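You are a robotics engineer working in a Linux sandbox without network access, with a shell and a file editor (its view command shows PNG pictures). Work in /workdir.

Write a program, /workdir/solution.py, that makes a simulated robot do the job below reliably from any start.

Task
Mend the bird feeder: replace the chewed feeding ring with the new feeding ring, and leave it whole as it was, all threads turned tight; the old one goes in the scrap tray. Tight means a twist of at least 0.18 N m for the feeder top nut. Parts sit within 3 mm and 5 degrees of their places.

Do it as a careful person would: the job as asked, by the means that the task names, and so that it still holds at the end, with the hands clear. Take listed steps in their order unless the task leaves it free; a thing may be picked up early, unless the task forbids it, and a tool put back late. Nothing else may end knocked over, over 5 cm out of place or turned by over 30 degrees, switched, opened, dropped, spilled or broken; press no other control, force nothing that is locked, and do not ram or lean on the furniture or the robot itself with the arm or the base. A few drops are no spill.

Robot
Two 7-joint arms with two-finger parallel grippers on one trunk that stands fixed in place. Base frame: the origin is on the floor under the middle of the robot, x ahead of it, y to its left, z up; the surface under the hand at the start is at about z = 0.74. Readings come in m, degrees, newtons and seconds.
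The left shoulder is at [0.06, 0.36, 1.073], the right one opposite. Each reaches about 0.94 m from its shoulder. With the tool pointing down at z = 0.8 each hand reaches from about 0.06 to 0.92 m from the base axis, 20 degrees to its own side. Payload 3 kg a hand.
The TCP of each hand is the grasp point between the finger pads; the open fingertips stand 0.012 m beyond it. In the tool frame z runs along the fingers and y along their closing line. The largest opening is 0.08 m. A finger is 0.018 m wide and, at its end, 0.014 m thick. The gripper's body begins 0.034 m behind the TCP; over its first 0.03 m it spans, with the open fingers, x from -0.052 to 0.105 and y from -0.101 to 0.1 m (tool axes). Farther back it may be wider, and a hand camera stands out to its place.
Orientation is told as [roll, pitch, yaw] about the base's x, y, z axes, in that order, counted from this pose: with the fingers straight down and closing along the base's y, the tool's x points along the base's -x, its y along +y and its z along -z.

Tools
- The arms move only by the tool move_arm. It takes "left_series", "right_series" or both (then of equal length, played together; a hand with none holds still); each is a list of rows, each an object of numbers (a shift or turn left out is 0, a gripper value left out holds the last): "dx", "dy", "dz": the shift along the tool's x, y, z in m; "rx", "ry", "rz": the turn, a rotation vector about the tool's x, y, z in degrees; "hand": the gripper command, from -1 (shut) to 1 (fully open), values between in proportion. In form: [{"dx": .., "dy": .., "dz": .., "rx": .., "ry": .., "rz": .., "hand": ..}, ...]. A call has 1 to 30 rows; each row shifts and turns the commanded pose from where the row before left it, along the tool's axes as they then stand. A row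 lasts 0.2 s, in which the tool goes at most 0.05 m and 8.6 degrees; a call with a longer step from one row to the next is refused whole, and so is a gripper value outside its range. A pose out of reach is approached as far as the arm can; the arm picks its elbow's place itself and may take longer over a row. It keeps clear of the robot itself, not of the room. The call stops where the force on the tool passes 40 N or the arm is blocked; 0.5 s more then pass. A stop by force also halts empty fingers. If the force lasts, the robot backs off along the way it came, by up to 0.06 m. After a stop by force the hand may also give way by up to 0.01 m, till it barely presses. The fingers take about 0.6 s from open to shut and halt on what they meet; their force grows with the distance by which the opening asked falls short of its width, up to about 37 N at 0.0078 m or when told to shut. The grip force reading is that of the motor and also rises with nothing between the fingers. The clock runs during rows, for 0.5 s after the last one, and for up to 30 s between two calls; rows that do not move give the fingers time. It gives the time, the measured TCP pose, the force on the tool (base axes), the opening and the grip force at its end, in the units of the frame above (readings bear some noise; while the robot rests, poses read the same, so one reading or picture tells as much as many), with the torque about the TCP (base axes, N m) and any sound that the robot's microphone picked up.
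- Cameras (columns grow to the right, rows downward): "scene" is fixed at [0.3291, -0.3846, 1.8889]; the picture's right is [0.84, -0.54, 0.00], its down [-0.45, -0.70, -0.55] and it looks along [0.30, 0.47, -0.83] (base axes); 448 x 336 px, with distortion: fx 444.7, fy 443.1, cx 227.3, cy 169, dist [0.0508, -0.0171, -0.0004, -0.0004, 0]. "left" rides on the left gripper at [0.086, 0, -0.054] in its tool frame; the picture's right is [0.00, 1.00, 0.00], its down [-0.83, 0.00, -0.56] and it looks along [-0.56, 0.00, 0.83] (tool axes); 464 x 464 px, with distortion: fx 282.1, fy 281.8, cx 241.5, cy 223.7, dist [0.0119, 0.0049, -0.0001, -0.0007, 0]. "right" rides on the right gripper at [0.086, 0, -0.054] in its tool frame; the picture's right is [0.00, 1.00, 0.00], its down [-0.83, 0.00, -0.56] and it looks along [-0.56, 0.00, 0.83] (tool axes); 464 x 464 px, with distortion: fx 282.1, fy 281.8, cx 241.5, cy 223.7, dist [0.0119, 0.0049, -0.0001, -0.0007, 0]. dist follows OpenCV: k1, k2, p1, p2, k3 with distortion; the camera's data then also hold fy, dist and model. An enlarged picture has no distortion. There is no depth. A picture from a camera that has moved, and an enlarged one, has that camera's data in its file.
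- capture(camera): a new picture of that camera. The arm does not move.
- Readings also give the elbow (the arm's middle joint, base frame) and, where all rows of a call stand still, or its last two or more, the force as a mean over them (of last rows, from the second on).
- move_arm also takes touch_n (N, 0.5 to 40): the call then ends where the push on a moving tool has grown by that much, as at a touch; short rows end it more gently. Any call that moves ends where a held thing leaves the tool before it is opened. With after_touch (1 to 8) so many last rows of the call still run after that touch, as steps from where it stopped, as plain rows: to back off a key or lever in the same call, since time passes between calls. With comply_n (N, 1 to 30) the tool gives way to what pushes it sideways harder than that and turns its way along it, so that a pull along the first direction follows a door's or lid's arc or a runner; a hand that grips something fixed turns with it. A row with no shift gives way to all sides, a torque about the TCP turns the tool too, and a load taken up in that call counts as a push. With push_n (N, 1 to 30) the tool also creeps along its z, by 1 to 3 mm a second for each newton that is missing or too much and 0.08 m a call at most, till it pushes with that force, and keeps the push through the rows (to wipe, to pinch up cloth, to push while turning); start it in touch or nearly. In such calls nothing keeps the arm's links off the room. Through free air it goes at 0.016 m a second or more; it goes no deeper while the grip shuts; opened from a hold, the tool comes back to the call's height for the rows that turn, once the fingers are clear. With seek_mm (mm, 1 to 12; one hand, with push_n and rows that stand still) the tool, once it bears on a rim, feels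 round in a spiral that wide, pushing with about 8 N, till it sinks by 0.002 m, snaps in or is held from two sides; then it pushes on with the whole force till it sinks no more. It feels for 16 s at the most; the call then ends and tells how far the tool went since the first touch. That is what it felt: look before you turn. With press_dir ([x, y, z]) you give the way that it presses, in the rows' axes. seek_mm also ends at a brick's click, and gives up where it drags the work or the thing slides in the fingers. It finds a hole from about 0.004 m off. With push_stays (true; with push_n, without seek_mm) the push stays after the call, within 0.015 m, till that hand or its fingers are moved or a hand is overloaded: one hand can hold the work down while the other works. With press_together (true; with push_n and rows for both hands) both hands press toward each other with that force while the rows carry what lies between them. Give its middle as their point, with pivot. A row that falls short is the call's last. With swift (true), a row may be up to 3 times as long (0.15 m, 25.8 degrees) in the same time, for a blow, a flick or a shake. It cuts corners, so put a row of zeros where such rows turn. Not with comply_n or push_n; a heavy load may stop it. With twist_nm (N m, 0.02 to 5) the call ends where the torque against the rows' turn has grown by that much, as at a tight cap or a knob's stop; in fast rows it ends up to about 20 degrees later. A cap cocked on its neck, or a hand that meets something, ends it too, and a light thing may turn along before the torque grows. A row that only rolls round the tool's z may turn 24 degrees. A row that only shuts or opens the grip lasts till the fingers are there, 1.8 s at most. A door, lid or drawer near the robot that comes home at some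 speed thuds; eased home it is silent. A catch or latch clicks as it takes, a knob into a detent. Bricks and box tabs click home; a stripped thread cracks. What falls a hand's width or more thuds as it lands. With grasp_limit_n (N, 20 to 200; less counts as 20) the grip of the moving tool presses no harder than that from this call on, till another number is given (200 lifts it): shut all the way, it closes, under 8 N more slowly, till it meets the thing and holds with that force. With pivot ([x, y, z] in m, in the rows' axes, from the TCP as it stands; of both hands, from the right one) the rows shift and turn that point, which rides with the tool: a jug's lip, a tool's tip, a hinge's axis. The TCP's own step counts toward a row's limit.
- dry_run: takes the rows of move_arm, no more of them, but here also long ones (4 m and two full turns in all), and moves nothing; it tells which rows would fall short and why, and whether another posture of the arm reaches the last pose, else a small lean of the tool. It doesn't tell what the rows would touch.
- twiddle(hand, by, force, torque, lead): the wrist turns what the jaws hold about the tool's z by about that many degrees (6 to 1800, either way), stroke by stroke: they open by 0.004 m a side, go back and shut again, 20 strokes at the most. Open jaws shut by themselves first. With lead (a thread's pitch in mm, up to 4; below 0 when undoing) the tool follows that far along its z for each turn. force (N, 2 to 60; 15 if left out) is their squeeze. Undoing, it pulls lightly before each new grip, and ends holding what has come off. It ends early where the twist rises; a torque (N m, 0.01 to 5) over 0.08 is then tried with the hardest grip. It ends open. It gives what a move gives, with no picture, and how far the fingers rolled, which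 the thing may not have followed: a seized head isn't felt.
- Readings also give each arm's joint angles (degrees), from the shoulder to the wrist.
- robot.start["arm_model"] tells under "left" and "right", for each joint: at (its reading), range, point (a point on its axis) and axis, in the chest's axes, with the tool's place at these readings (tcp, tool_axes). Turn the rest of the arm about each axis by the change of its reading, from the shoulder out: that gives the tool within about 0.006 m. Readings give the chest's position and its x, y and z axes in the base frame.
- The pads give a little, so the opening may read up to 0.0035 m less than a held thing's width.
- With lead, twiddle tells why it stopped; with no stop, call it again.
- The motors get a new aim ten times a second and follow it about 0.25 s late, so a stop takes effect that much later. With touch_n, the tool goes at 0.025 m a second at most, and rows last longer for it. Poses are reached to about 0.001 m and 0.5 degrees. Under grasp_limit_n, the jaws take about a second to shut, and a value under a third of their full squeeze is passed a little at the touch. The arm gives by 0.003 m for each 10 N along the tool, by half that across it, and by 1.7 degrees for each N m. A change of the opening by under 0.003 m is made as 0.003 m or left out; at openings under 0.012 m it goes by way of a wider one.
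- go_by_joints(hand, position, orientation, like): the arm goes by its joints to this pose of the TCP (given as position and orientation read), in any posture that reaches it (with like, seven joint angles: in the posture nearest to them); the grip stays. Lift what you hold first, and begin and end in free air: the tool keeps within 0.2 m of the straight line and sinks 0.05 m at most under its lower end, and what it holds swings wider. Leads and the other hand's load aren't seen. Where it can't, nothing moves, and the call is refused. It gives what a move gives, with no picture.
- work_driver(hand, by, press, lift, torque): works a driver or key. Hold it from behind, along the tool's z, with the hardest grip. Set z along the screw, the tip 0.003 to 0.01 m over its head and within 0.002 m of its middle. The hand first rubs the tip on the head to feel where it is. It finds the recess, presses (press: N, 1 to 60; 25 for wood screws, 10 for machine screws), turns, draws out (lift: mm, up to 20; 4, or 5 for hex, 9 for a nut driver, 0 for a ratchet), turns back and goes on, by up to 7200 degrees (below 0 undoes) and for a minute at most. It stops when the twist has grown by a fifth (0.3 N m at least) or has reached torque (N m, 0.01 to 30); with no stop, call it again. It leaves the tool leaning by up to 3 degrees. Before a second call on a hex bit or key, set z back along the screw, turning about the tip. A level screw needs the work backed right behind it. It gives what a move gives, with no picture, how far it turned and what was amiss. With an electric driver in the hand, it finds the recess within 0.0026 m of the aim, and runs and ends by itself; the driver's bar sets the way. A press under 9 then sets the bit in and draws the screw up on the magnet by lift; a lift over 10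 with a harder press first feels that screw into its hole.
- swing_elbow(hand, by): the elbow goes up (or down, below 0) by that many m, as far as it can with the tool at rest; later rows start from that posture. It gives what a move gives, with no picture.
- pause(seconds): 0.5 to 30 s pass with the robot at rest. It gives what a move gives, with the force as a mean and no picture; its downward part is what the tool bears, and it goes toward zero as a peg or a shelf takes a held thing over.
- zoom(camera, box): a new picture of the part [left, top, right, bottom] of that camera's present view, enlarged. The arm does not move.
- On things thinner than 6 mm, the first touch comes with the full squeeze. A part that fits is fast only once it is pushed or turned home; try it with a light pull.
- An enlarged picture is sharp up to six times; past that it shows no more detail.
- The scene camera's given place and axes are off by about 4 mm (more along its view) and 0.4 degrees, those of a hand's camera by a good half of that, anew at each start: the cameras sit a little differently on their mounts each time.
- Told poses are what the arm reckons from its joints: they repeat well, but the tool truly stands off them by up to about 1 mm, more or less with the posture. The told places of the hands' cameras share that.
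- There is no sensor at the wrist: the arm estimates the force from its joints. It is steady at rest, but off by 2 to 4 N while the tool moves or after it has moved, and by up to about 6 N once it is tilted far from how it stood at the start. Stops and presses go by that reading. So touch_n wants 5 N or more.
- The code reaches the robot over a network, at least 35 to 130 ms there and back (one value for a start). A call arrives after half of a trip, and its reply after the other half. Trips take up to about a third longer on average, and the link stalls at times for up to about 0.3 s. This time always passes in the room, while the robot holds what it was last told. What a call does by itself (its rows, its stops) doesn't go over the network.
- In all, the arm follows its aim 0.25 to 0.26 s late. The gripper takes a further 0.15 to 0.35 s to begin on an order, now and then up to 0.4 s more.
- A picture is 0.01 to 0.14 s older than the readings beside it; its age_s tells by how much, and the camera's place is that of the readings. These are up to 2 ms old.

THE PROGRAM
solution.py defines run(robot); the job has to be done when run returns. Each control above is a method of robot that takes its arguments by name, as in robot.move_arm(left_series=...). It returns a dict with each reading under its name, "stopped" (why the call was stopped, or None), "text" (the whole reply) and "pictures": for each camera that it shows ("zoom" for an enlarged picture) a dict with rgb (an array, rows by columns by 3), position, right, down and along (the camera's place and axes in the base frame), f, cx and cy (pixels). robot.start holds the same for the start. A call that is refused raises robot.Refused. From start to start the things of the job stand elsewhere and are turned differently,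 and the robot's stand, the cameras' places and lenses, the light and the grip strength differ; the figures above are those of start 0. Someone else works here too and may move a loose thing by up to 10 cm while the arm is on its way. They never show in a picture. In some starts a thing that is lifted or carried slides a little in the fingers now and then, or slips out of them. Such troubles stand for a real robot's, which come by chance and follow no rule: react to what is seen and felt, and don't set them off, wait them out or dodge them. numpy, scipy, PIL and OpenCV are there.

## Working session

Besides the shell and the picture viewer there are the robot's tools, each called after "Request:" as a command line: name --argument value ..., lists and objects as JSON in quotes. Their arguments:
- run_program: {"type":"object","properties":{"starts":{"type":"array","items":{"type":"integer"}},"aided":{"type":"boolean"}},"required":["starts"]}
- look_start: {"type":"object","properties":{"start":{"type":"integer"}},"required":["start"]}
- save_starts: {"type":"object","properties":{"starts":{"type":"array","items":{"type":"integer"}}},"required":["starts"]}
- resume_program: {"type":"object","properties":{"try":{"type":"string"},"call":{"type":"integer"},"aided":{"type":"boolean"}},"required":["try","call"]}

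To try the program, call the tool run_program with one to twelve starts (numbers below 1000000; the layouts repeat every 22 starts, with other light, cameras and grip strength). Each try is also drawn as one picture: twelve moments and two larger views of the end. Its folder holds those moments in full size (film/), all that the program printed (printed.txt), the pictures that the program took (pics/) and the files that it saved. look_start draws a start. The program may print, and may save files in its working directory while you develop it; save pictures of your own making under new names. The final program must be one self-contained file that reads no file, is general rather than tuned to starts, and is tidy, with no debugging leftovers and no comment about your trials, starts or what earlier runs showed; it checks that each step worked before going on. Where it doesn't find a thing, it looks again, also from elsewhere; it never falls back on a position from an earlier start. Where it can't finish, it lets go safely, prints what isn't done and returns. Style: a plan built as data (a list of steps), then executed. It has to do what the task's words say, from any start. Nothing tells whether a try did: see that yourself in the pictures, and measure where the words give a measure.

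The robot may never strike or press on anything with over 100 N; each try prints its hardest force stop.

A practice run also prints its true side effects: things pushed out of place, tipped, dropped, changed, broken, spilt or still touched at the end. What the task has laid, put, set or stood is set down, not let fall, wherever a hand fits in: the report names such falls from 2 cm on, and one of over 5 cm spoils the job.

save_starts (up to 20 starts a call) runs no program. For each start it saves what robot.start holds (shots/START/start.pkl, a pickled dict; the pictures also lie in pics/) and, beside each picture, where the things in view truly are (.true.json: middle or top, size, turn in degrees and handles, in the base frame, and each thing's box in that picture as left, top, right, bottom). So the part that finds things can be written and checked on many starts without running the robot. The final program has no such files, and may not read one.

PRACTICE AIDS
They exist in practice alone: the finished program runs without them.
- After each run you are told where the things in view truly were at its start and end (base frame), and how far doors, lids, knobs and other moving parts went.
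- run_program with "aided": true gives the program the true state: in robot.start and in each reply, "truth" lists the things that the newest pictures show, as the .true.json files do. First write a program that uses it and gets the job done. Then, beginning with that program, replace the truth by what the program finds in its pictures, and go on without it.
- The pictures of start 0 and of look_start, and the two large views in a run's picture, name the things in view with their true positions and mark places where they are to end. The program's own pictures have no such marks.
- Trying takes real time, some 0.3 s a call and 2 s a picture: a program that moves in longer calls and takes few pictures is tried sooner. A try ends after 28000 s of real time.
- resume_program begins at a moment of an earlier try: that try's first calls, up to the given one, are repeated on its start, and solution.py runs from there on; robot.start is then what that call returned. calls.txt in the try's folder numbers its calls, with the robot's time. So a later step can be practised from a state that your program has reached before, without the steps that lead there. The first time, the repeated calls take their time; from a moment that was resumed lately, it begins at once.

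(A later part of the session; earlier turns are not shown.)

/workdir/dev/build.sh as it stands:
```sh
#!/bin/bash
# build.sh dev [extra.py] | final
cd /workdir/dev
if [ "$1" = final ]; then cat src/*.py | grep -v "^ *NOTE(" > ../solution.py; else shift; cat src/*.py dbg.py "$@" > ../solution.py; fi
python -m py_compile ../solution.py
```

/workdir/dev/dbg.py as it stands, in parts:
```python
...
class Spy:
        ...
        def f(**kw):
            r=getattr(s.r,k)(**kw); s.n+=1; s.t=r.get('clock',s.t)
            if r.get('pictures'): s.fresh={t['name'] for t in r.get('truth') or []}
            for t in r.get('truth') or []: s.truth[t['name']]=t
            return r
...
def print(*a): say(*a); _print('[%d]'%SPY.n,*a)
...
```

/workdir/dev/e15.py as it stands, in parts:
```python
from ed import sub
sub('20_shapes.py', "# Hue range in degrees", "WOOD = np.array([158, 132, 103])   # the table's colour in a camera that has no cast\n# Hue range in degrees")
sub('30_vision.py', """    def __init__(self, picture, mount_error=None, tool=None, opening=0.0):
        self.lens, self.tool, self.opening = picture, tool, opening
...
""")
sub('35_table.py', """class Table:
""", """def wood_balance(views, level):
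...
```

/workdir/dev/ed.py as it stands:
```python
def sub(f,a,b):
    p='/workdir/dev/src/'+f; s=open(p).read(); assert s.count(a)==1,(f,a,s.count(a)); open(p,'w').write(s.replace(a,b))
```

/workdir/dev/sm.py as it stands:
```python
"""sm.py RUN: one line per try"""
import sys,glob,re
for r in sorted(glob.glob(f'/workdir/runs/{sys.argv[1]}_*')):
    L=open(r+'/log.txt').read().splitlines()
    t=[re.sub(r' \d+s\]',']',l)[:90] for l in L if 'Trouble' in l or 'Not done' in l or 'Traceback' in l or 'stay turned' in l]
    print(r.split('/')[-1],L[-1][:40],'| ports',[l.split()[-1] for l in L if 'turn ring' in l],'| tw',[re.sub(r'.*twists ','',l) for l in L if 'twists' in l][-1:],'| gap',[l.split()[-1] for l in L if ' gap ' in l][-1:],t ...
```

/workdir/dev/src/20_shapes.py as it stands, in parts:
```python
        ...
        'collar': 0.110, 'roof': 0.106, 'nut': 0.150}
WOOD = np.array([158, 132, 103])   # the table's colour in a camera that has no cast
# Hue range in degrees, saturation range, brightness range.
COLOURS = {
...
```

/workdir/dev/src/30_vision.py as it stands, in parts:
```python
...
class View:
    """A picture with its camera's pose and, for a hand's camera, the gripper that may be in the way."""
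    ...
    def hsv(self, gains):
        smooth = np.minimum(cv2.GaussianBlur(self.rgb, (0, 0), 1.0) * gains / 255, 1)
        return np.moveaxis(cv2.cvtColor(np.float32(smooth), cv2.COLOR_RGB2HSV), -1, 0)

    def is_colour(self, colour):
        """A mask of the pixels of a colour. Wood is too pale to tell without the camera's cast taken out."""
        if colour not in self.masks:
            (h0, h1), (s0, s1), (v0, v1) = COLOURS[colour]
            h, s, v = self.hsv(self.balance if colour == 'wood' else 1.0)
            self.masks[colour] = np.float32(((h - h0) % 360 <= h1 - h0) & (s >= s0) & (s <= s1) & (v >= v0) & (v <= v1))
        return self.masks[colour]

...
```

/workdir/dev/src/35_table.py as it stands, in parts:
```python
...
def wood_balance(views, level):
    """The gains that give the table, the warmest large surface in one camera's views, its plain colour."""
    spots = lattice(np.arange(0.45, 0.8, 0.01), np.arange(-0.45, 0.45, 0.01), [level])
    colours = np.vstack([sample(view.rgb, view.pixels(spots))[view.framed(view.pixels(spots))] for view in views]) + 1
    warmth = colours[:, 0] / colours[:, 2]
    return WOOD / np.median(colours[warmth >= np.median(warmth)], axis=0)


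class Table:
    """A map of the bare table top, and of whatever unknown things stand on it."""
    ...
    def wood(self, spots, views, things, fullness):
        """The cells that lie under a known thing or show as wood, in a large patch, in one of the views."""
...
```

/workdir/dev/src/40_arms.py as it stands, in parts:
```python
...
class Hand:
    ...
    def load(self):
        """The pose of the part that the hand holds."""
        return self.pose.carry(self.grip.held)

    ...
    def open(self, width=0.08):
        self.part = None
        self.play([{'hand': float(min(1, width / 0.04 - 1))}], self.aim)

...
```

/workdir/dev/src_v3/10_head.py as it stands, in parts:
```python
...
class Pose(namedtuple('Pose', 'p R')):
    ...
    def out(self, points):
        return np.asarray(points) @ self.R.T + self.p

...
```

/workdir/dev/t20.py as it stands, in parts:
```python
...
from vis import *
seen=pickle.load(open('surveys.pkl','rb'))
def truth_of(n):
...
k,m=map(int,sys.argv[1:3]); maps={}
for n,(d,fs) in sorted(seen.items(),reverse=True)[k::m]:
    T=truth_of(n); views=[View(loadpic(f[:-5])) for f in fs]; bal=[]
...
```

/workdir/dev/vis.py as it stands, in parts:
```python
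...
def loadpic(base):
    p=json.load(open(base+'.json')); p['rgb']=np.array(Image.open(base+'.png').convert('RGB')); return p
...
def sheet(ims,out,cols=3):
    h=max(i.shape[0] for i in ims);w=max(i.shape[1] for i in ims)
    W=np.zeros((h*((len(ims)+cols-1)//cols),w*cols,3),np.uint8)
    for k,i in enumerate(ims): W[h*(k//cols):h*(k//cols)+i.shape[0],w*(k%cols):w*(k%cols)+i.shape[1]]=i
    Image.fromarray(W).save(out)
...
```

View /workdir/dev/m.png

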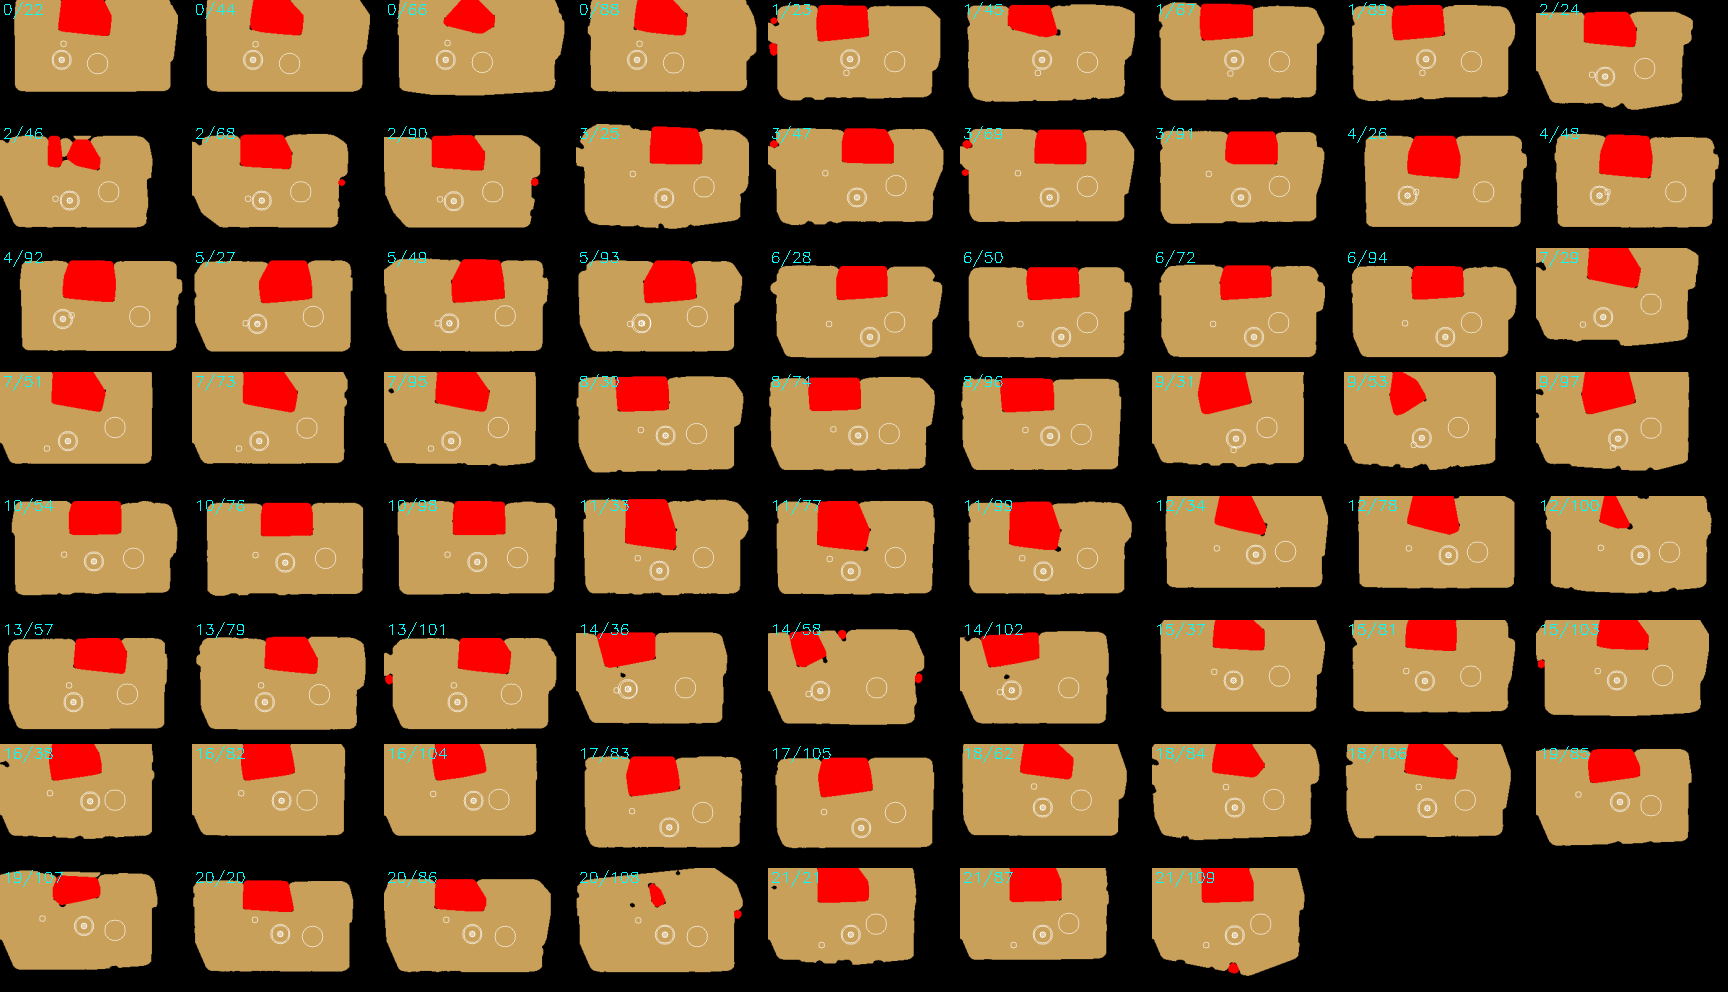

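```bash
cd /workdir/dev; cat > e16.py <<'EOF'
from ed import sub
sub('20_shapes.py', "WOOD = np.array([158, 132, 103])   # the table's colour in a camera that has no cast\n", "PALE_WOOD = np.array([1.0, 0.91, 0.77])   # the least warmth, as red : green : blue, that shows well as wood\n")
sub('35_table.py', '''"""The gains that give the table, the warmest large surface in one camera's views, its plain colour."""''', '''"""The gains that make the table, the warmest large surface in one camera's views, show as wood."""''')
sub('35_table.py', """    return WOOD / np.median(colours[warmth >= np.median(warmth)], axis=0)
""", """    colour = np.median(colours[warmth >= np.median(warmth)], axis=0)
    return np.minimum(1, PALE_WOOD * colour[0] / colour)
""")
sub('30_vision.py', "smooth = np.minimum(cv2.GaussianBlur(self.rgb, (0, 0), 1.0) * gains / 255, 1)", "smooth = cv2.GaussianBlur(self.rgb, (0, 0), 1.0) * gains / 255")
sub('30_vision.py', "Wood is too pale to tell without the camera's cast taken out.", "Wood is so pale that a cool cast has to be taken out for it.")
EOF
python e16.py
cat > t22.py <<'EOF'
"""maps only (things from truth-free earlier result are skipped)"""
from vis import *
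seen=pickle.load(open('surveys.pkl','rb')); ims=[]
for n,(d,fs) in sorted(seen.items(),key=lambda kv:(kv[0]%22,kv[0])):
    views=[View(loadpic(f[:-5])) for f in fs[:8]]; bal=[]
    for vs in (views[:4],views[4:8]):
        g=wood_balance(vs,0.74); bal.append(g)
        for v in vs: v.balance=g
    if np.min(bal)<0.97: print(n,np.round(bal,2).tolist())
    t=Table(0.74,views,[]); im=np.zeros((*t.CELLS,3),np.uint8); im[t.to_edge>0]=(200,160,90); im[t.to_unknown==0]=(255,0,0)
    im=cv2.resize(np.ascontiguousarray(im[::-1,::-1]),None,fx=0.6,fy=0.6,interpolation=cv2.INTER_AREA); cv2.putText(im,'%d/%d'%(n%22,n),(2,14),0,0.5,(0,255,255),1); ims.append(im)
sheet(ims,'m.png',10)
EOF
python t22.py; sed -i 's/for n,(d,fs) in sorted(seen.items(),reverse=True)\[k::m\]:/for n,(d,fs) in ([(n,seen[n]) for n in map(int,sys.argv[3:])] or sorted(seen.items(),reverse=True)[k::m]):/' t20.py; python t20.py 0 1 100 58 53 91
```

```text
1 [[1.0, 0.97, 0.97], [1.0, 1.0, 1.0]]
91 [[1.0, 0.97, 0.97], [1.0, 1.0, 1.0]]
53 [[1.0, 0.98, 0.93], [1.0, 1.0, 1.0]]
100 [[1.0, 0.91, 0.83], [1.0, 1.0, 1.0]]
58 [[1.0, 0.96, 0.91], [1.0, 1.0, 0.98]]
100 | dish 4 3.05 f 1.3 | new ring 4 3.27 f 0 | tray 7 2.39 f 0 [1.   0.91 0.83] [1. 1. 1.]
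58 | dish 19 2.11 f 0 | new ring 38 1.47 f 1.47 | tray 1 3.20 f 0 [1.   0.96 0.91] [1.   1.   0.98]
53 | dish 44 3.13 f 3.13 | new ring 90 1.63 f 1.63 | tray 6 2.85 f 0 [1.   0.98 0.93] [1. 1. 1.]
91 | dish 1 3.74 f 0 | new ring 3 2.71 f 0 | tray 6 2.40 f 0 [1.   0.97 0.97] [1. 1. 1.]
```

View /workdir/dev/m.png

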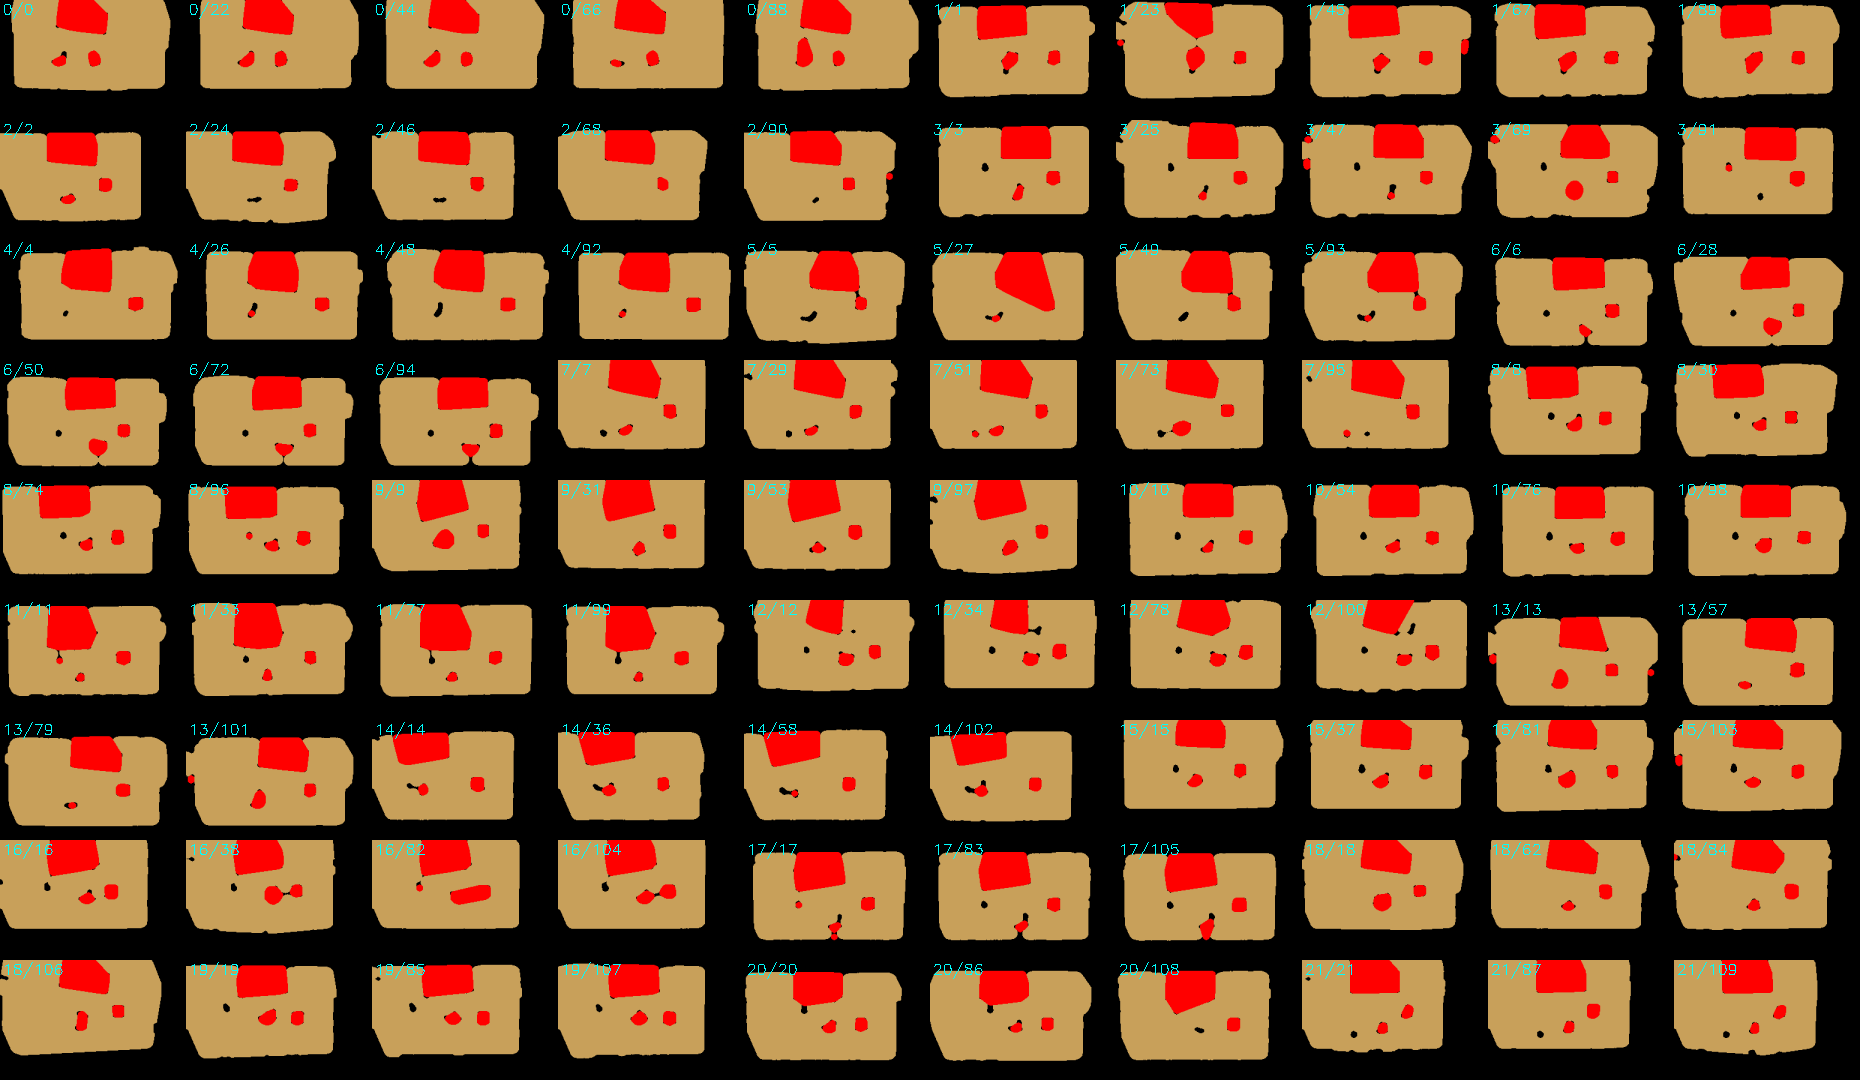

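```bash
cd /workdir/dev; ./build.sh dev
```

```text
(no output)
```

Request:
run_program --starts '[100,110,111,112,113,114,115,116,117,118,119,120]' --aided true

```text
start 100: the program ran to its end; ended at 685 s after 359 calls; force stops 0; side effects: none; picture: runs/054_start100/film.png
truly, at the start (base frame, m): bird feeder dish middle [0.723, -0.044, 0.821], turned -114.0 degrees; new feeding ring middle [0.774, 0.275, 0.758], turned -87.0 degrees; seed tube middle [0.723, -0.044, 0.816], turned -114.0 degrees; feeder roof middle [0.723, -0.044, 0.868], turned -114.0 degrees; feeder top nut middle [0.723, -0.044, 0.902], turned -114.0 degrees; chewed feeding ring middle [0.723, -0.044, 0.766], turned -114.0 degrees; feeder scrap top [0.75, -0.28, 0.744], turned -90.0 degrees; scrap tray middle [0.75, -0.28, 0.755], turned -90.0 degrees
truly, at the end (base frame, m): bird feeder dish middle [0.727, -0.046, 0.821], turned -114.0 degrees; new feeding ring middle [0.726, -0.045, 0.766], turned -113.0 degrees; seed tube middle [0.727, -0.045, 0.816], turned -113.0 degrees; feeder roof middle [0.727, -0.046, 0.868], turned -53.0 degrees; feeder top nut middle [0.727, -0.046, 0.902], turned -48.0 degrees; chewed feeding ring middle [0.747, -0.28, 0.762], turned -82.0 degrees; feeder scrap top [0.75, -0.28, 0.744], turned -90.0 degrees
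[352] Trouble: the nut does not sit in its place.
[359] The feeder is mended and the chewed ring is in the scrap tray.

start 110: the program ran to its end; ended at 808 s after 411 calls; force stops 0; side effects: none; picture: runs/054_start110/film.png
truly, at the start (base frame, m): bird feeder dish middle [0.716, 0.303, 0.821], turned -157.0 degrees; new feeding ring middle [0.847, 0.286, 0.758], turned -97.0 degrees; seed tube middle [0.716, 0.303, 0.816], turned -157.0 degrees; feeder roof middle [0.716, 0.303, 0.868], turned -157.0 degrees; feeder top nut middle [0.716, 0.303, 0.902], turned -157.0 degrees; chewed feeding ring middle [0.716, 0.303, 0.766], turned -157.0 degrees; feeder scrap top [0.691, 0.009, 0.744], turned 15.0 degrees; scrap tray middle [0.691, 0.009, 0.755], turned 15.0 degrees
truly, at the end (base frame, m): bird feeder dish middle [0.718, 0.304, 0.821], turned -157.0 degrees; new feeding ring middle [0.719, 0.304, 0.766], turned -68.0 degrees; seed tube middle [0.719, 0.305, 0.816], turned -71.0 degrees; tube collar middle [0.719, 0.305, 0.859], turned -173.0 degrees; feeder roof middle [0.718, 0.305, 0.868], turned -155.0 degrees; feeder top nut middle [0.718, 0.304, 0.902], turned -152.0 degrees; chewed feeding ring middle [0.69, 0.01, 0.762], turned 178.0 degrees; feeder scrap top [0.691, 0.009, 0.744], turned 15.0 degrees
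[218] Trouble: the tube slipped out of the fingers.
[411] The feeder is mended and the chewed ring is in the scrap tray.

start 111: the program did not end by itself; ended at 27 s after 22 calls; force stops 0; side effects: none; picture: runs/054_start111/film.png
truly, at the start (base frame, m): bird feeder dish middle [0.718, 0.135, 0.821], turned -45.0 degrees; new feeding ring middle [0.607, 0.166, 0.758], turned -62.0 degrees; seed tube middle [0.718, 0.135, 0.816], turned -45.0 degrees; feeder roof middle [0.718, 0.135, 0.868], turned -45.0 degrees; feeder top nut middle [0.718, 0.135, 0.902], turned -45.0 degrees; chewed feeding ring middle [0.718, 0.135, 0.766], turned -45.0 degrees; feeder scrap top [0.7, -0.23, 0.744], turned -90.0 degrees; scrap tray middle [0.7, -0.23, 0.755], turned -90.0 degrees; bird feeder leaflet middle [0.976, 0.198, 0.873], turned -84.0 degrees
truly, at the end (base frame, m): bird feeder dish middle [0.718, 0.135, 0.821], turned -45.0 degrees; new feeding ring middle [0.607, 0.166, 0.758], turned -62.0 degrees; seed tube middle [0.718, 0.135, 0.816], turned -45.0 degrees; feeder roof middle [0.718, 0.135, 0.868], turned -45.0 degrees; feeder top nut middle [0.718, 0.135, 0.902], turned -45.0 degrees; chewed feeding ring middle [0.718, 0.135, 0.766], turned -45.0 degrees; feeder scrap top [0.7, -0.23, 0.744], turned -90.0 degrees

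start 112: the program ran to its end; ended at 754 s after 379 calls; force stops 0; side effects: none; picture: runs/054_start112/film.png
truly, at the start (base frame, m): bird feeder dish middle [0.579, 0.235, 0.821], turned -134.0 degrees; new feeding ring middle [0.594, 0.347, 0.758], turned -106.0 degrees; seed tube middle [0.579, 0.235, 0.816], turned -134.0 degrees; feeder roof middle [0.579, 0.235, 0.868], turned -134.0 degrees; feeder top nut middle [0.579, 0.235, 0.902], turned -134.0 degrees; chewed feeding ring middle [0.579, 0.235, 0.766], turned -134.0 degrees; feeder scrap top [0.65, -0.08, 0.744], turned -90.0 degrees; scrap tray middle [0.65, -0.08, 0.755], turned -90.0 degrees
truly, at the end (base frame, m): bird feeder dish middle [0.578, 0.24, 0.821], turned -133.0 degrees; new feeding ring middle [0.578, 0.24, 0.766], turned -43.0 degrees; seed tube middle [0.578, 0.24, 0.816], turned -131.0 degrees; feeder roof middle [0.578, 0.24, 0.868], turned -134.0 degrees; feeder top nut middle [0.578, 0.24, 0.902], turned -12.0 degrees; chewed feeding ring middle [0.652, -0.082, 0.762], turned -145.0 degrees; feeder scrap top [0.65, -0.08, 0.744], turned -90.0 degrees; rack end middle [0.454, -0.8, 0.8], turned -90.0 degrees
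[379] The feeder is mended and the chewed ring is in the scrap tray.

start 113: the program ran to its end; ended at 805 s after 401 calls; force stops 0; side effects: feeder ring old was dropped, not set down; picture: runs/054_start113/film.png
truly, at the start (base frame, m): bird feeder dish middle [0.605, 0.082, 0.821], turned -135.0 degrees; new feeding ring middle [0.796, 0.336, 0.758], turned -100.0 degrees; seed tube middle [0.605, 0.082, 0.816], turned -135.0 degrees; feeder roof middle [0.605, 0.082, 0.868], turned -135.0 degrees; feeder top nut middle [0.605, 0.082, 0.902], turned -135.0 degrees; chewed feeding ring middle [0.605, 0.082, 0.766], turned -135.0 degrees; feeder scrap top [0.7, -0.23, 0.744], turned -90.0 degrees; scrap tray middle [0.7, -0.23, 0.755], turned -90.0 degrees
truly, at the end (base frame, m): bird feeder dish middle [0.611, 0.078, 0.821], turned -133.0 degrees; new feeding ring middle [0.612, 0.078, 0.766], turned -133.0 degrees; seed tube middle [0.612, 0.077, 0.816], turned -133.0 degrees; tube collar middle [0.612, 0.078, 0.859], turned 123.0 degrees; feeder roof middle [0.612, 0.078, 0.868], turned -134.0 degrees; feeder top nut middle [0.611, 0.078, 0.902], turned -93.0 degrees; chewed feeding ring middle [0.712, -0.207, 0.771], turned -115.0 degrees; feeder scrap top [0.699, -0.23, 0.744], turned -90.0 degrees
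[157] Trouble: the old ring slipped out of the fingers.
[382] Trouble: the old ring slipped out of the fingers.
[401] The feeder is mended and the chewed ring is in the scrap tray.

start 114: the program ran to its end; ended at 767 s after 397 calls; force stops 1, the hardest at 40 N; side effects: none; picture: runs/054_start114/film.png
truly, at the start (base frame, m): bird feeder dish middle [0.62, 0.288, 0.821], turned -168.0 degrees; new feeding ring middle [0.645, 0.223, 0.77], turned -121.0 degrees; seed tube middle [0.62, 0.288, 0.816], turned -168.0 degrees; feeder roof middle [0.62, 0.288, 0.868], turned -168.0 degrees; feeder top nut middle [0.62, 0.288, 0.902], turned -168.0 degrees; chewed feeding ring middle [0.62, 0.288, 0.766], turned -168.0 degrees; feeder scrap top [0.65, -0.33, 0.744], turned -90.0 degrees
truly, at the end (base frame, m): bird feeder dish middle [0.617, 0.284, 0.821], turned -164.0 degrees; new feeding ring middle [0.617, 0.283, 0.766], turned 17.0 degrees; seed tube middle [0.618, 0.283, 0.816], turned -164.0 degrees; tube collar middle [0.617, 0.283, 0.859], turned -164.0 degrees; feeder roof middle [0.617, 0.283, 0.868], turned 89.0 degrees; feeder top nut middle [0.617, 0.284, 0.902], turned -85.0 degrees; chewed feeding ring middle [0.652, -0.328, 0.762], turned 156.0 degrees; feeder scrap top [0.65, -0.33, 0.744], turned -90.0 degrees
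[59] Trouble: the left arm was stopped: stopped in row 1 (left hand): the force on the tool passed its limit at 40 N (the readings are from after the stop); the commanded pose is now the measured one.
[397] The feeder is mended and the chewed ring is in the scrap tray.

start 115: the program ran to its end; ended at 1042 s after 492 calls; force stops 0; side effects: none; picture: runs/054_start115/film.png
truly, at the start (base frame, m): bird feeder dish middle [0.591, 0.268, 0.823], turned -111.0 degrees; new feeding ring middle [0.586, 0.361, 0.766], turned -100.0 degrees; seed tube middle [0.591, 0.269, 0.818], turned -110.0 degrees; feeder roof middle [0.591, 0.268, 0.87], turned -110.0 degrees; feeder top nut middle [0.591, 0.266, 0.904], turned -111.0 degrees; chewed feeding ring middle [0.59, 0.27, 0.768], turned -110.0 degrees; feeder scrap top [0.65, -0.18, 0.744], turned -90.0 degrees; scrap tray middle [0.65, -0.18, 0.755], turned -90.0 degrees; bird feeder leaflet middle [0.862, 0.041, 0.873], turned -85.0 degrees
truly, at the end (base frame, m): bird feeder dish middle [0.625, 0.306, 0.821], turned -99.0 degrees; new feeding ring middle [0.624, 0.305, 0.766], turned -34.0 degrees; seed tube middle [0.625, 0.305, 0.816], turned -123.0 degrees; feeder roof middle [0.625, 0.306, 0.868], turned -110.0 degrees; feeder top nut middle [0.625, 0.306, 0.902], turned -151.0 degrees; chewed feeding ring middle [0.648, -0.178, 0.762], turned -113.0 degrees; feeder scrap top [0.65, -0.18, 0.744], turned -90.0 degrees
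[179] Trouble: the new ring slipped out of the fingers.
[492] The feeder is mended and the chewed ring is in the scrap tray.

start 116: the program did not end by itself; ended at 288 s after 151 calls; force stops 0; side effects: none; picture: runs/054_start116/film.png
truly, at the start (base frame, m): bird feeder dish middle [0.483, -0.02, 0.821], turned -128.0 degrees; new feeding ring middle [0.587, 0.307, 0.758], turned -93.0 degrees; seed tube middle [0.483, -0.02, 0.816], turned -128.0 degrees; feeder roof middle [0.483, -0.02, 0.868], turned -128.0 degrees; feeder top nut middle [0.483, -0.02, 0.902], turned -128.0 degrees; chewed feeding ring middle [0.483, -0.02, 0.766], turned -128.0 degrees; feeder scrap top [0.6, -0.23, 0.744], turned -90.0 degrees; scrap tray middle [0.6, -0.23, 0.755], turned -90.0 degrees; bird feeder leaflet middle [0.882, 0.045, 0.873], turned -86.0 degrees
truly, at the end (base frame, m): bird feeder dish middle [0.483, -0.02, 0.821], turned -128.0 degrees; new feeding ring middle [0.587, 0.307, 0.758], turned -93.0 degrees; seed tube middle [0.621, 0.071, 0.78], turned -128.0 degrees; tube collar middle [0.561, 0.21, 0.749], turned -97.0 degrees; feeder roof middle [0.421, 0.17, 0.762], turned -135.0 degrees; feeder top nut middle [0.541, 0.131, 0.752], turned 101.0 degrees; chewed feeding ring middle [0.482, -0.021, 0.766], turned -128.0 degrees; feeder scrap top [0.6, -0.23, 0.744], turned -90.0 degrees; scrap tray middle [0.6, -0.23, 0.755], turned -90.0 degrees; bird feeder leaflet middle [0.882, 0.045, 0.873], turned -86.0 degrees

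start 117: the program ran to its end; ended at 736 s after 372 calls; force stops 0; side effects: none; picture: runs/054_start117/film.png
truly, at the start (base frame, m): bird feeder dish middle [0.642, 0.253, 0.821], turned -71.0 degrees; new feeding ring middle [0.579, 0.42, 0.758], turned -74.0 degrees; seed tube middle [0.642, 0.253, 0.816], turned -71.0 degrees; feeder roof middle [0.643, 0.253, 0.868], turned -71.0 degrees; feeder top nut middle [0.642, 0.253, 0.902], turned -71.0 degrees; chewed feeding ring middle [0.642, 0.253, 0.766], turned -71.0 degrees; feeder scrap top [0.75, -0.13, 0.744], turned -90.0 degrees; scrap tray middle [0.75, -0.13, 0.755], turned -90.0 degrees
truly, at the end (base frame, m): bird feeder dish middle [0.641, 0.249, 0.821], turned -73.0 degrees; new feeding ring middle [0.642, 0.249, 0.766], turned -72.0 degrees; tube collar middle [0.641, 0.25, 0.859], turned -90.0 degrees; feeder roof middle [0.642, 0.25, 0.868], turned -71.0 degrees; feeder top nut middle [0.641, 0.249, 0.902], turned -12.0 degrees; chewed feeding ring middle [0.749, -0.131, 0.762], turned -51.0 degrees; feeder scrap top [0.75, -0.13, 0.744], turned -90.0 degrees
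[372] The feeder is mended and the chewed ring is in the scrap tray.

start 118: the program ran to its end; ended at 714 s after 370 calls; force stops 0; side effects: none; picture: runs/054_start118/film.png
truly, at the start (base frame, m): bird feeder dish middle [0.682, 0.072, 0.821], turned -121.0 degrees; new feeding ring middle [0.73, 0.269, 0.758], turned -106.0 degrees; seed tube middle [0.682, 0.072, 0.816], turned -121.0 degrees; feeder roof middle [0.682, 0.072, 0.868], turned -121.0 degrees; feeder top nut middle [0.682, 0.072, 0.902], turned -121.0 degrees; chewed feeding ring middle [0.682, 0.072, 0.766], turned -121.0 degrees; feeder scrap top [0.7, -0.18, 0.744], turned -90.0 degrees; scrap tray middle [0.7, -0.18, 0.755], turned -90.0 degrees
truly, at the end (base frame, m): bird feeder dish middle [0.682, 0.072, 0.821], turned -123.0 degrees; new feeding ring middle [0.682, 0.072, 0.766], turned -123.0 degrees; seed tube middle [0.683, 0.073, 0.816], turned -124.0 degrees; feeder roof middle [0.682, 0.072, 0.868], turned -160.0 degrees; feeder top nut middle [0.682, 0.072, 0.902], turned -18.0 degrees; chewed feeding ring middle [0.702, -0.181, 0.762], turned -121.0 degrees; feeder scrap top [0.7, -0.18, 0.744], turned -90.0 degrees
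[370] The feeder is mended and the chewed ring is in the scrap tray.

start 119: the program ran to its end; ended at 425 s after 230 calls; force stops 0; side effects: none; picture: runs/054_start119/film.png
truly, at the start (base frame, m): bird feeder dish middle [0.703, 0.184, 0.822], turned -67.0 degrees; new feeding ring middle [0.676, 0.273, 0.766], turned -90.0 degrees; seed tube middle [0.703, 0.184, 0.817], turned -67.0 degrees; feeder roof middle [0.703, 0.183, 0.869], turned -67.0 degrees; feeder top nut middle [0.703, 0.183, 0.903], turned -67.0 degrees; chewed feeding ring middle [0.702, 0.184, 0.767], turned -67.0 degrees; feeder scrap top [0.75, -0.13, 0.744], turned -90.0 degrees; scrap tray middle [0.75, -0.13, 0.755], turned -90.0 degrees
truly, at the end (base frame, m): bird feeder dish middle [0.653, 0.13, 0.821], turned -11.0 degrees; new feeding ring middle [0.57, 0.154, 0.771], turned -55.0 degrees; seed tube middle [0.702, 0.27, 0.78], turned -10.0 degrees; tube collar middle [0.641, 0.389, 0.749], turned -8.0 degrees; feeder roof middle [0.56, -0.031, 0.762], turned -8.0 degrees; feeder top nut middle [0.64, 0.289, 0.752], turned -19.0 degrees; chewed feeding ring middle [0.653, 0.13, 0.766], turned -10.0 degrees; feeder scrap top [0.75, -0.13, 0.744], turned -90.0 degrees
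[169] Trouble: no hand can get at the old ring.
[184] Trouble: no hand can get at the old ring.
[199] Trouble: no hand can get at the old ring.
[214] Trouble: no hand can get at the old ring.
[229] Trouble: no hand can get at the old ring.
[230] Not done: take the chewed ring off; put the new ring on; put the tube on; put the collar on; put the roof on; screw the nut on tight; put the chewed ring in the scrap tray; check the feeder.

start 120: the program ran to its end; ended at 748 s after 366 calls; force stops 0; side effects: none; picture: runs/054_start120/film.png
truly, at the start (base frame, m): bird feeder dish middle [0.663, 0.045, 0.821], turned -137.0 degrees; new feeding ring middle [0.721, 0.284, 0.758], turned -94.0 degrees; seed tube middle [0.663, 0.045, 0.816], turned -137.0 degrees; feeder roof middle [0.663, 0.045, 0.868], turned -137.0 degrees; feeder top nut middle [0.663, 0.045, 0.902], turned -137.0 degrees; chewed feeding ring middle [0.663, 0.045, 0.766], turned -137.0 degrees; feeder scrap top [0.7, -0.28, 0.744], turned -90.0 degrees; scrap tray middle [0.7, -0.28, 0.755], turned -90.0 degrees
truly, at the end (base frame, m): bird feeder dish middle [0.665, 0.041, 0.821], turned -137.0 degrees; new feeding ring middle [0.665, 0.04, 0.766], turned -136.0 degrees; seed tube middle [0.665, 0.04, 0.816], turned -129.0 degrees; feeder roof middle [0.665, 0.041, 0.868], turned -135.0 degrees; feeder top nut middle [0.665, 0.041, 0.902], turned -70.0 degrees; chewed feeding ring middle [0.697, -0.279, 0.762], turned -135.0 degrees; feeder scrap top [0.7, -0.28, 0.744], turned -90.0 degrees
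[366] The feeder is mended and the chewed ring is in the scrap tray.
```

```bash
cd /workdir/runs; for s in 111 116; do echo == $s; ls 054_start$s; cat 054_start$s/printed.txt | tail; tail -5 054_start$s/log.txt | cut -c1-250; tail -3 054_start$s/calls.txt; done; free -m; ps aux --sort=-%cpu | head -5 | cut -c1-200; dmesg 2>/dev/null | tail -5; python ../dev/sm.py 054
```

```text
== 111
calls.txt
film
film.png
log.txt
pics
printed.txt
snaps.pkl
solution.py
[0 0s] STEP find the things cpu 0
[22 27s] found dish [0.7173 0.1344 0.742 ] lean 0.0 (4, np.float64(1.94)) err [-0.7 -0.6  1.6] tilt 0 yaw -45.0
[22 27s] found new ring [0.6065 0.1638 0.74  ] lean 0.0 (6, np.float64(2.93)) err [-0.5 -2.2 -0. ] tilt 0 yaw -62.0
20 24.2 s capture
21 26.6 s move_arm
22 27.0 s capture
== 116
calls.txt
film
film.png
log.txt
map.png
pics
printed.txt
snaps.pkl
solution.py
[147 283s]   joints left [ 32.   1. -18. 118. 113.  37.  20.] [ 46.  38.  -9. 143. 137.  59.  35.]
[147 283s] STEP take the chewed ring off cpu 59
[147 283s]  way old ring left tilt 65 yaw 110 lean 0 lands 0
[149 285s]  seen dish [ 0.4818 -0.0214  0.742 ] lean 0.2 0.82/0.84 err [-1.2 -1.2  1.6] tilt 0 yaw -128.0
[151 287s]  seen old ring [ 0.4814 -0.0208  0.7486] lean 0.1 0.80/0.83 err [-0.6  0.2  0.6] tilt 0 yaw -128.0
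149 285.4 s zoom
150 287.4 s move_arm
151 287.7 s zoom
               total        used        free      shared  buff/cache   available
Mem:            3984         383        3507          13         329        3601
Swap:              0           0           0
USER       PID %CPU %MEM    VSZ   RSS TTY      STAT START   TIME COMMAND
root     14570  0.5  0.0      0     0 ?        I    01:42   0:07 [kdamond.0]
root         1  0.3  0.3  67440 14548 ?        S<Ll Dec30   4:29 /process_api --firecracker-init --addr 0.0.0.0:2024 --max-ws-buffer-size 32768 --block-local-connections --log-vsock-port 5002 --contro
root     32584  0.1  0.0      0     0 ?        I    01:47   0:01 [kworker/0:1-cgroup_pidlist_destroy]
054_start100 [359 685s] The feeder is mended and the  | ports ['-24', '0'] | tw ['[0.25 0.44 0.47] -0.13'] | gap ['0.64'] ['[352] Trouble: the nut does not sit in its place.']
054_start110 [411 808s] The feeder is mended and the  | ports ['-10', '0'] | tw ['[0.25 0.11 0.35 0.48 0.45] 0.12'] | gap ['0.52'] ['[218] Trouble: the tube slipped out of the fingers.']
054_start111 [22 27s] found new ring [0.6065 0.1638 0 | ports [] | tw [] | gap [] []
054_start112 [379 754s] The feeder is mended and the  | ports ['33', '1'] | tw ['[0.25 0.47 0.52] -0.13'] | gap ['0.15'] []
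054_start113 [401 805s] The feeder is mended and the  | ports ['-34', '0'] | tw ['[0.25 0.27 0.25 0.37 0.35] -0.01'] | gap ['0.42'] ['[157] Trouble: the old ring slipped out of the fingers.', '[382] Trouble: the old ring slipped out of the fingers.']
054_start114 [397 767s] The feeder is mended and the  | ports ['32', '0'] | tw ['[0.25 0.16 0.24 0.36 0.44] -0.04'] | gap ['0.16'] ['[59] Trouble: the left arm was stopped: stopped in row 1 (left hand): the force on the too']
054_start115 [492 1042s] The feeder is mended and the | ports ['12', '1'] | tw ['[0.25 0.35 0.45] 0.04'] | gap ['0.11'] ['[179] Trouble: the new ring slipped out of the fingers.']
054_start116 [151 287s]  seen old ring [ 0.4814 -0.02 | ports [] | tw [] | gap ['6.89'] []
054_start117 [372 736s] The feeder is mended and the  | ports ['24', '0'] | tw ['[0.25 0.38 0.43] 0.04'] | gap ['0.17'] []
054_start118 [370 714s] The feeder is mended and the  | ports ['-5', '0'] | tw ['[0.25 0.48 0.29 0.36 0.42] 0.1'] | gap ['0.23'] []
054_start119 [230 425s] Not done: take the chewed rin | ports [] | tw [] | gap ['6.88'] ['[169] Trouble: no hand can get at the old ring.', '[184] Trouble: no hand can get at the old ring.', '[199] Trouble: no hand can get at the old ring.', '[214] Trouble: no hand can get at the old ring.', '[229] Trouble: no hand can get at the old ring.', '[230] Not done: take the chewed ring off; put the new ring on; put the tube on; put the co']
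054_start120 [366 748s] The feeder is mended and the  | ports ['-31', '1'] | tw ['[0.25 0.43 0.4 ] 0.0'] | gap ['-0.17'] []
```

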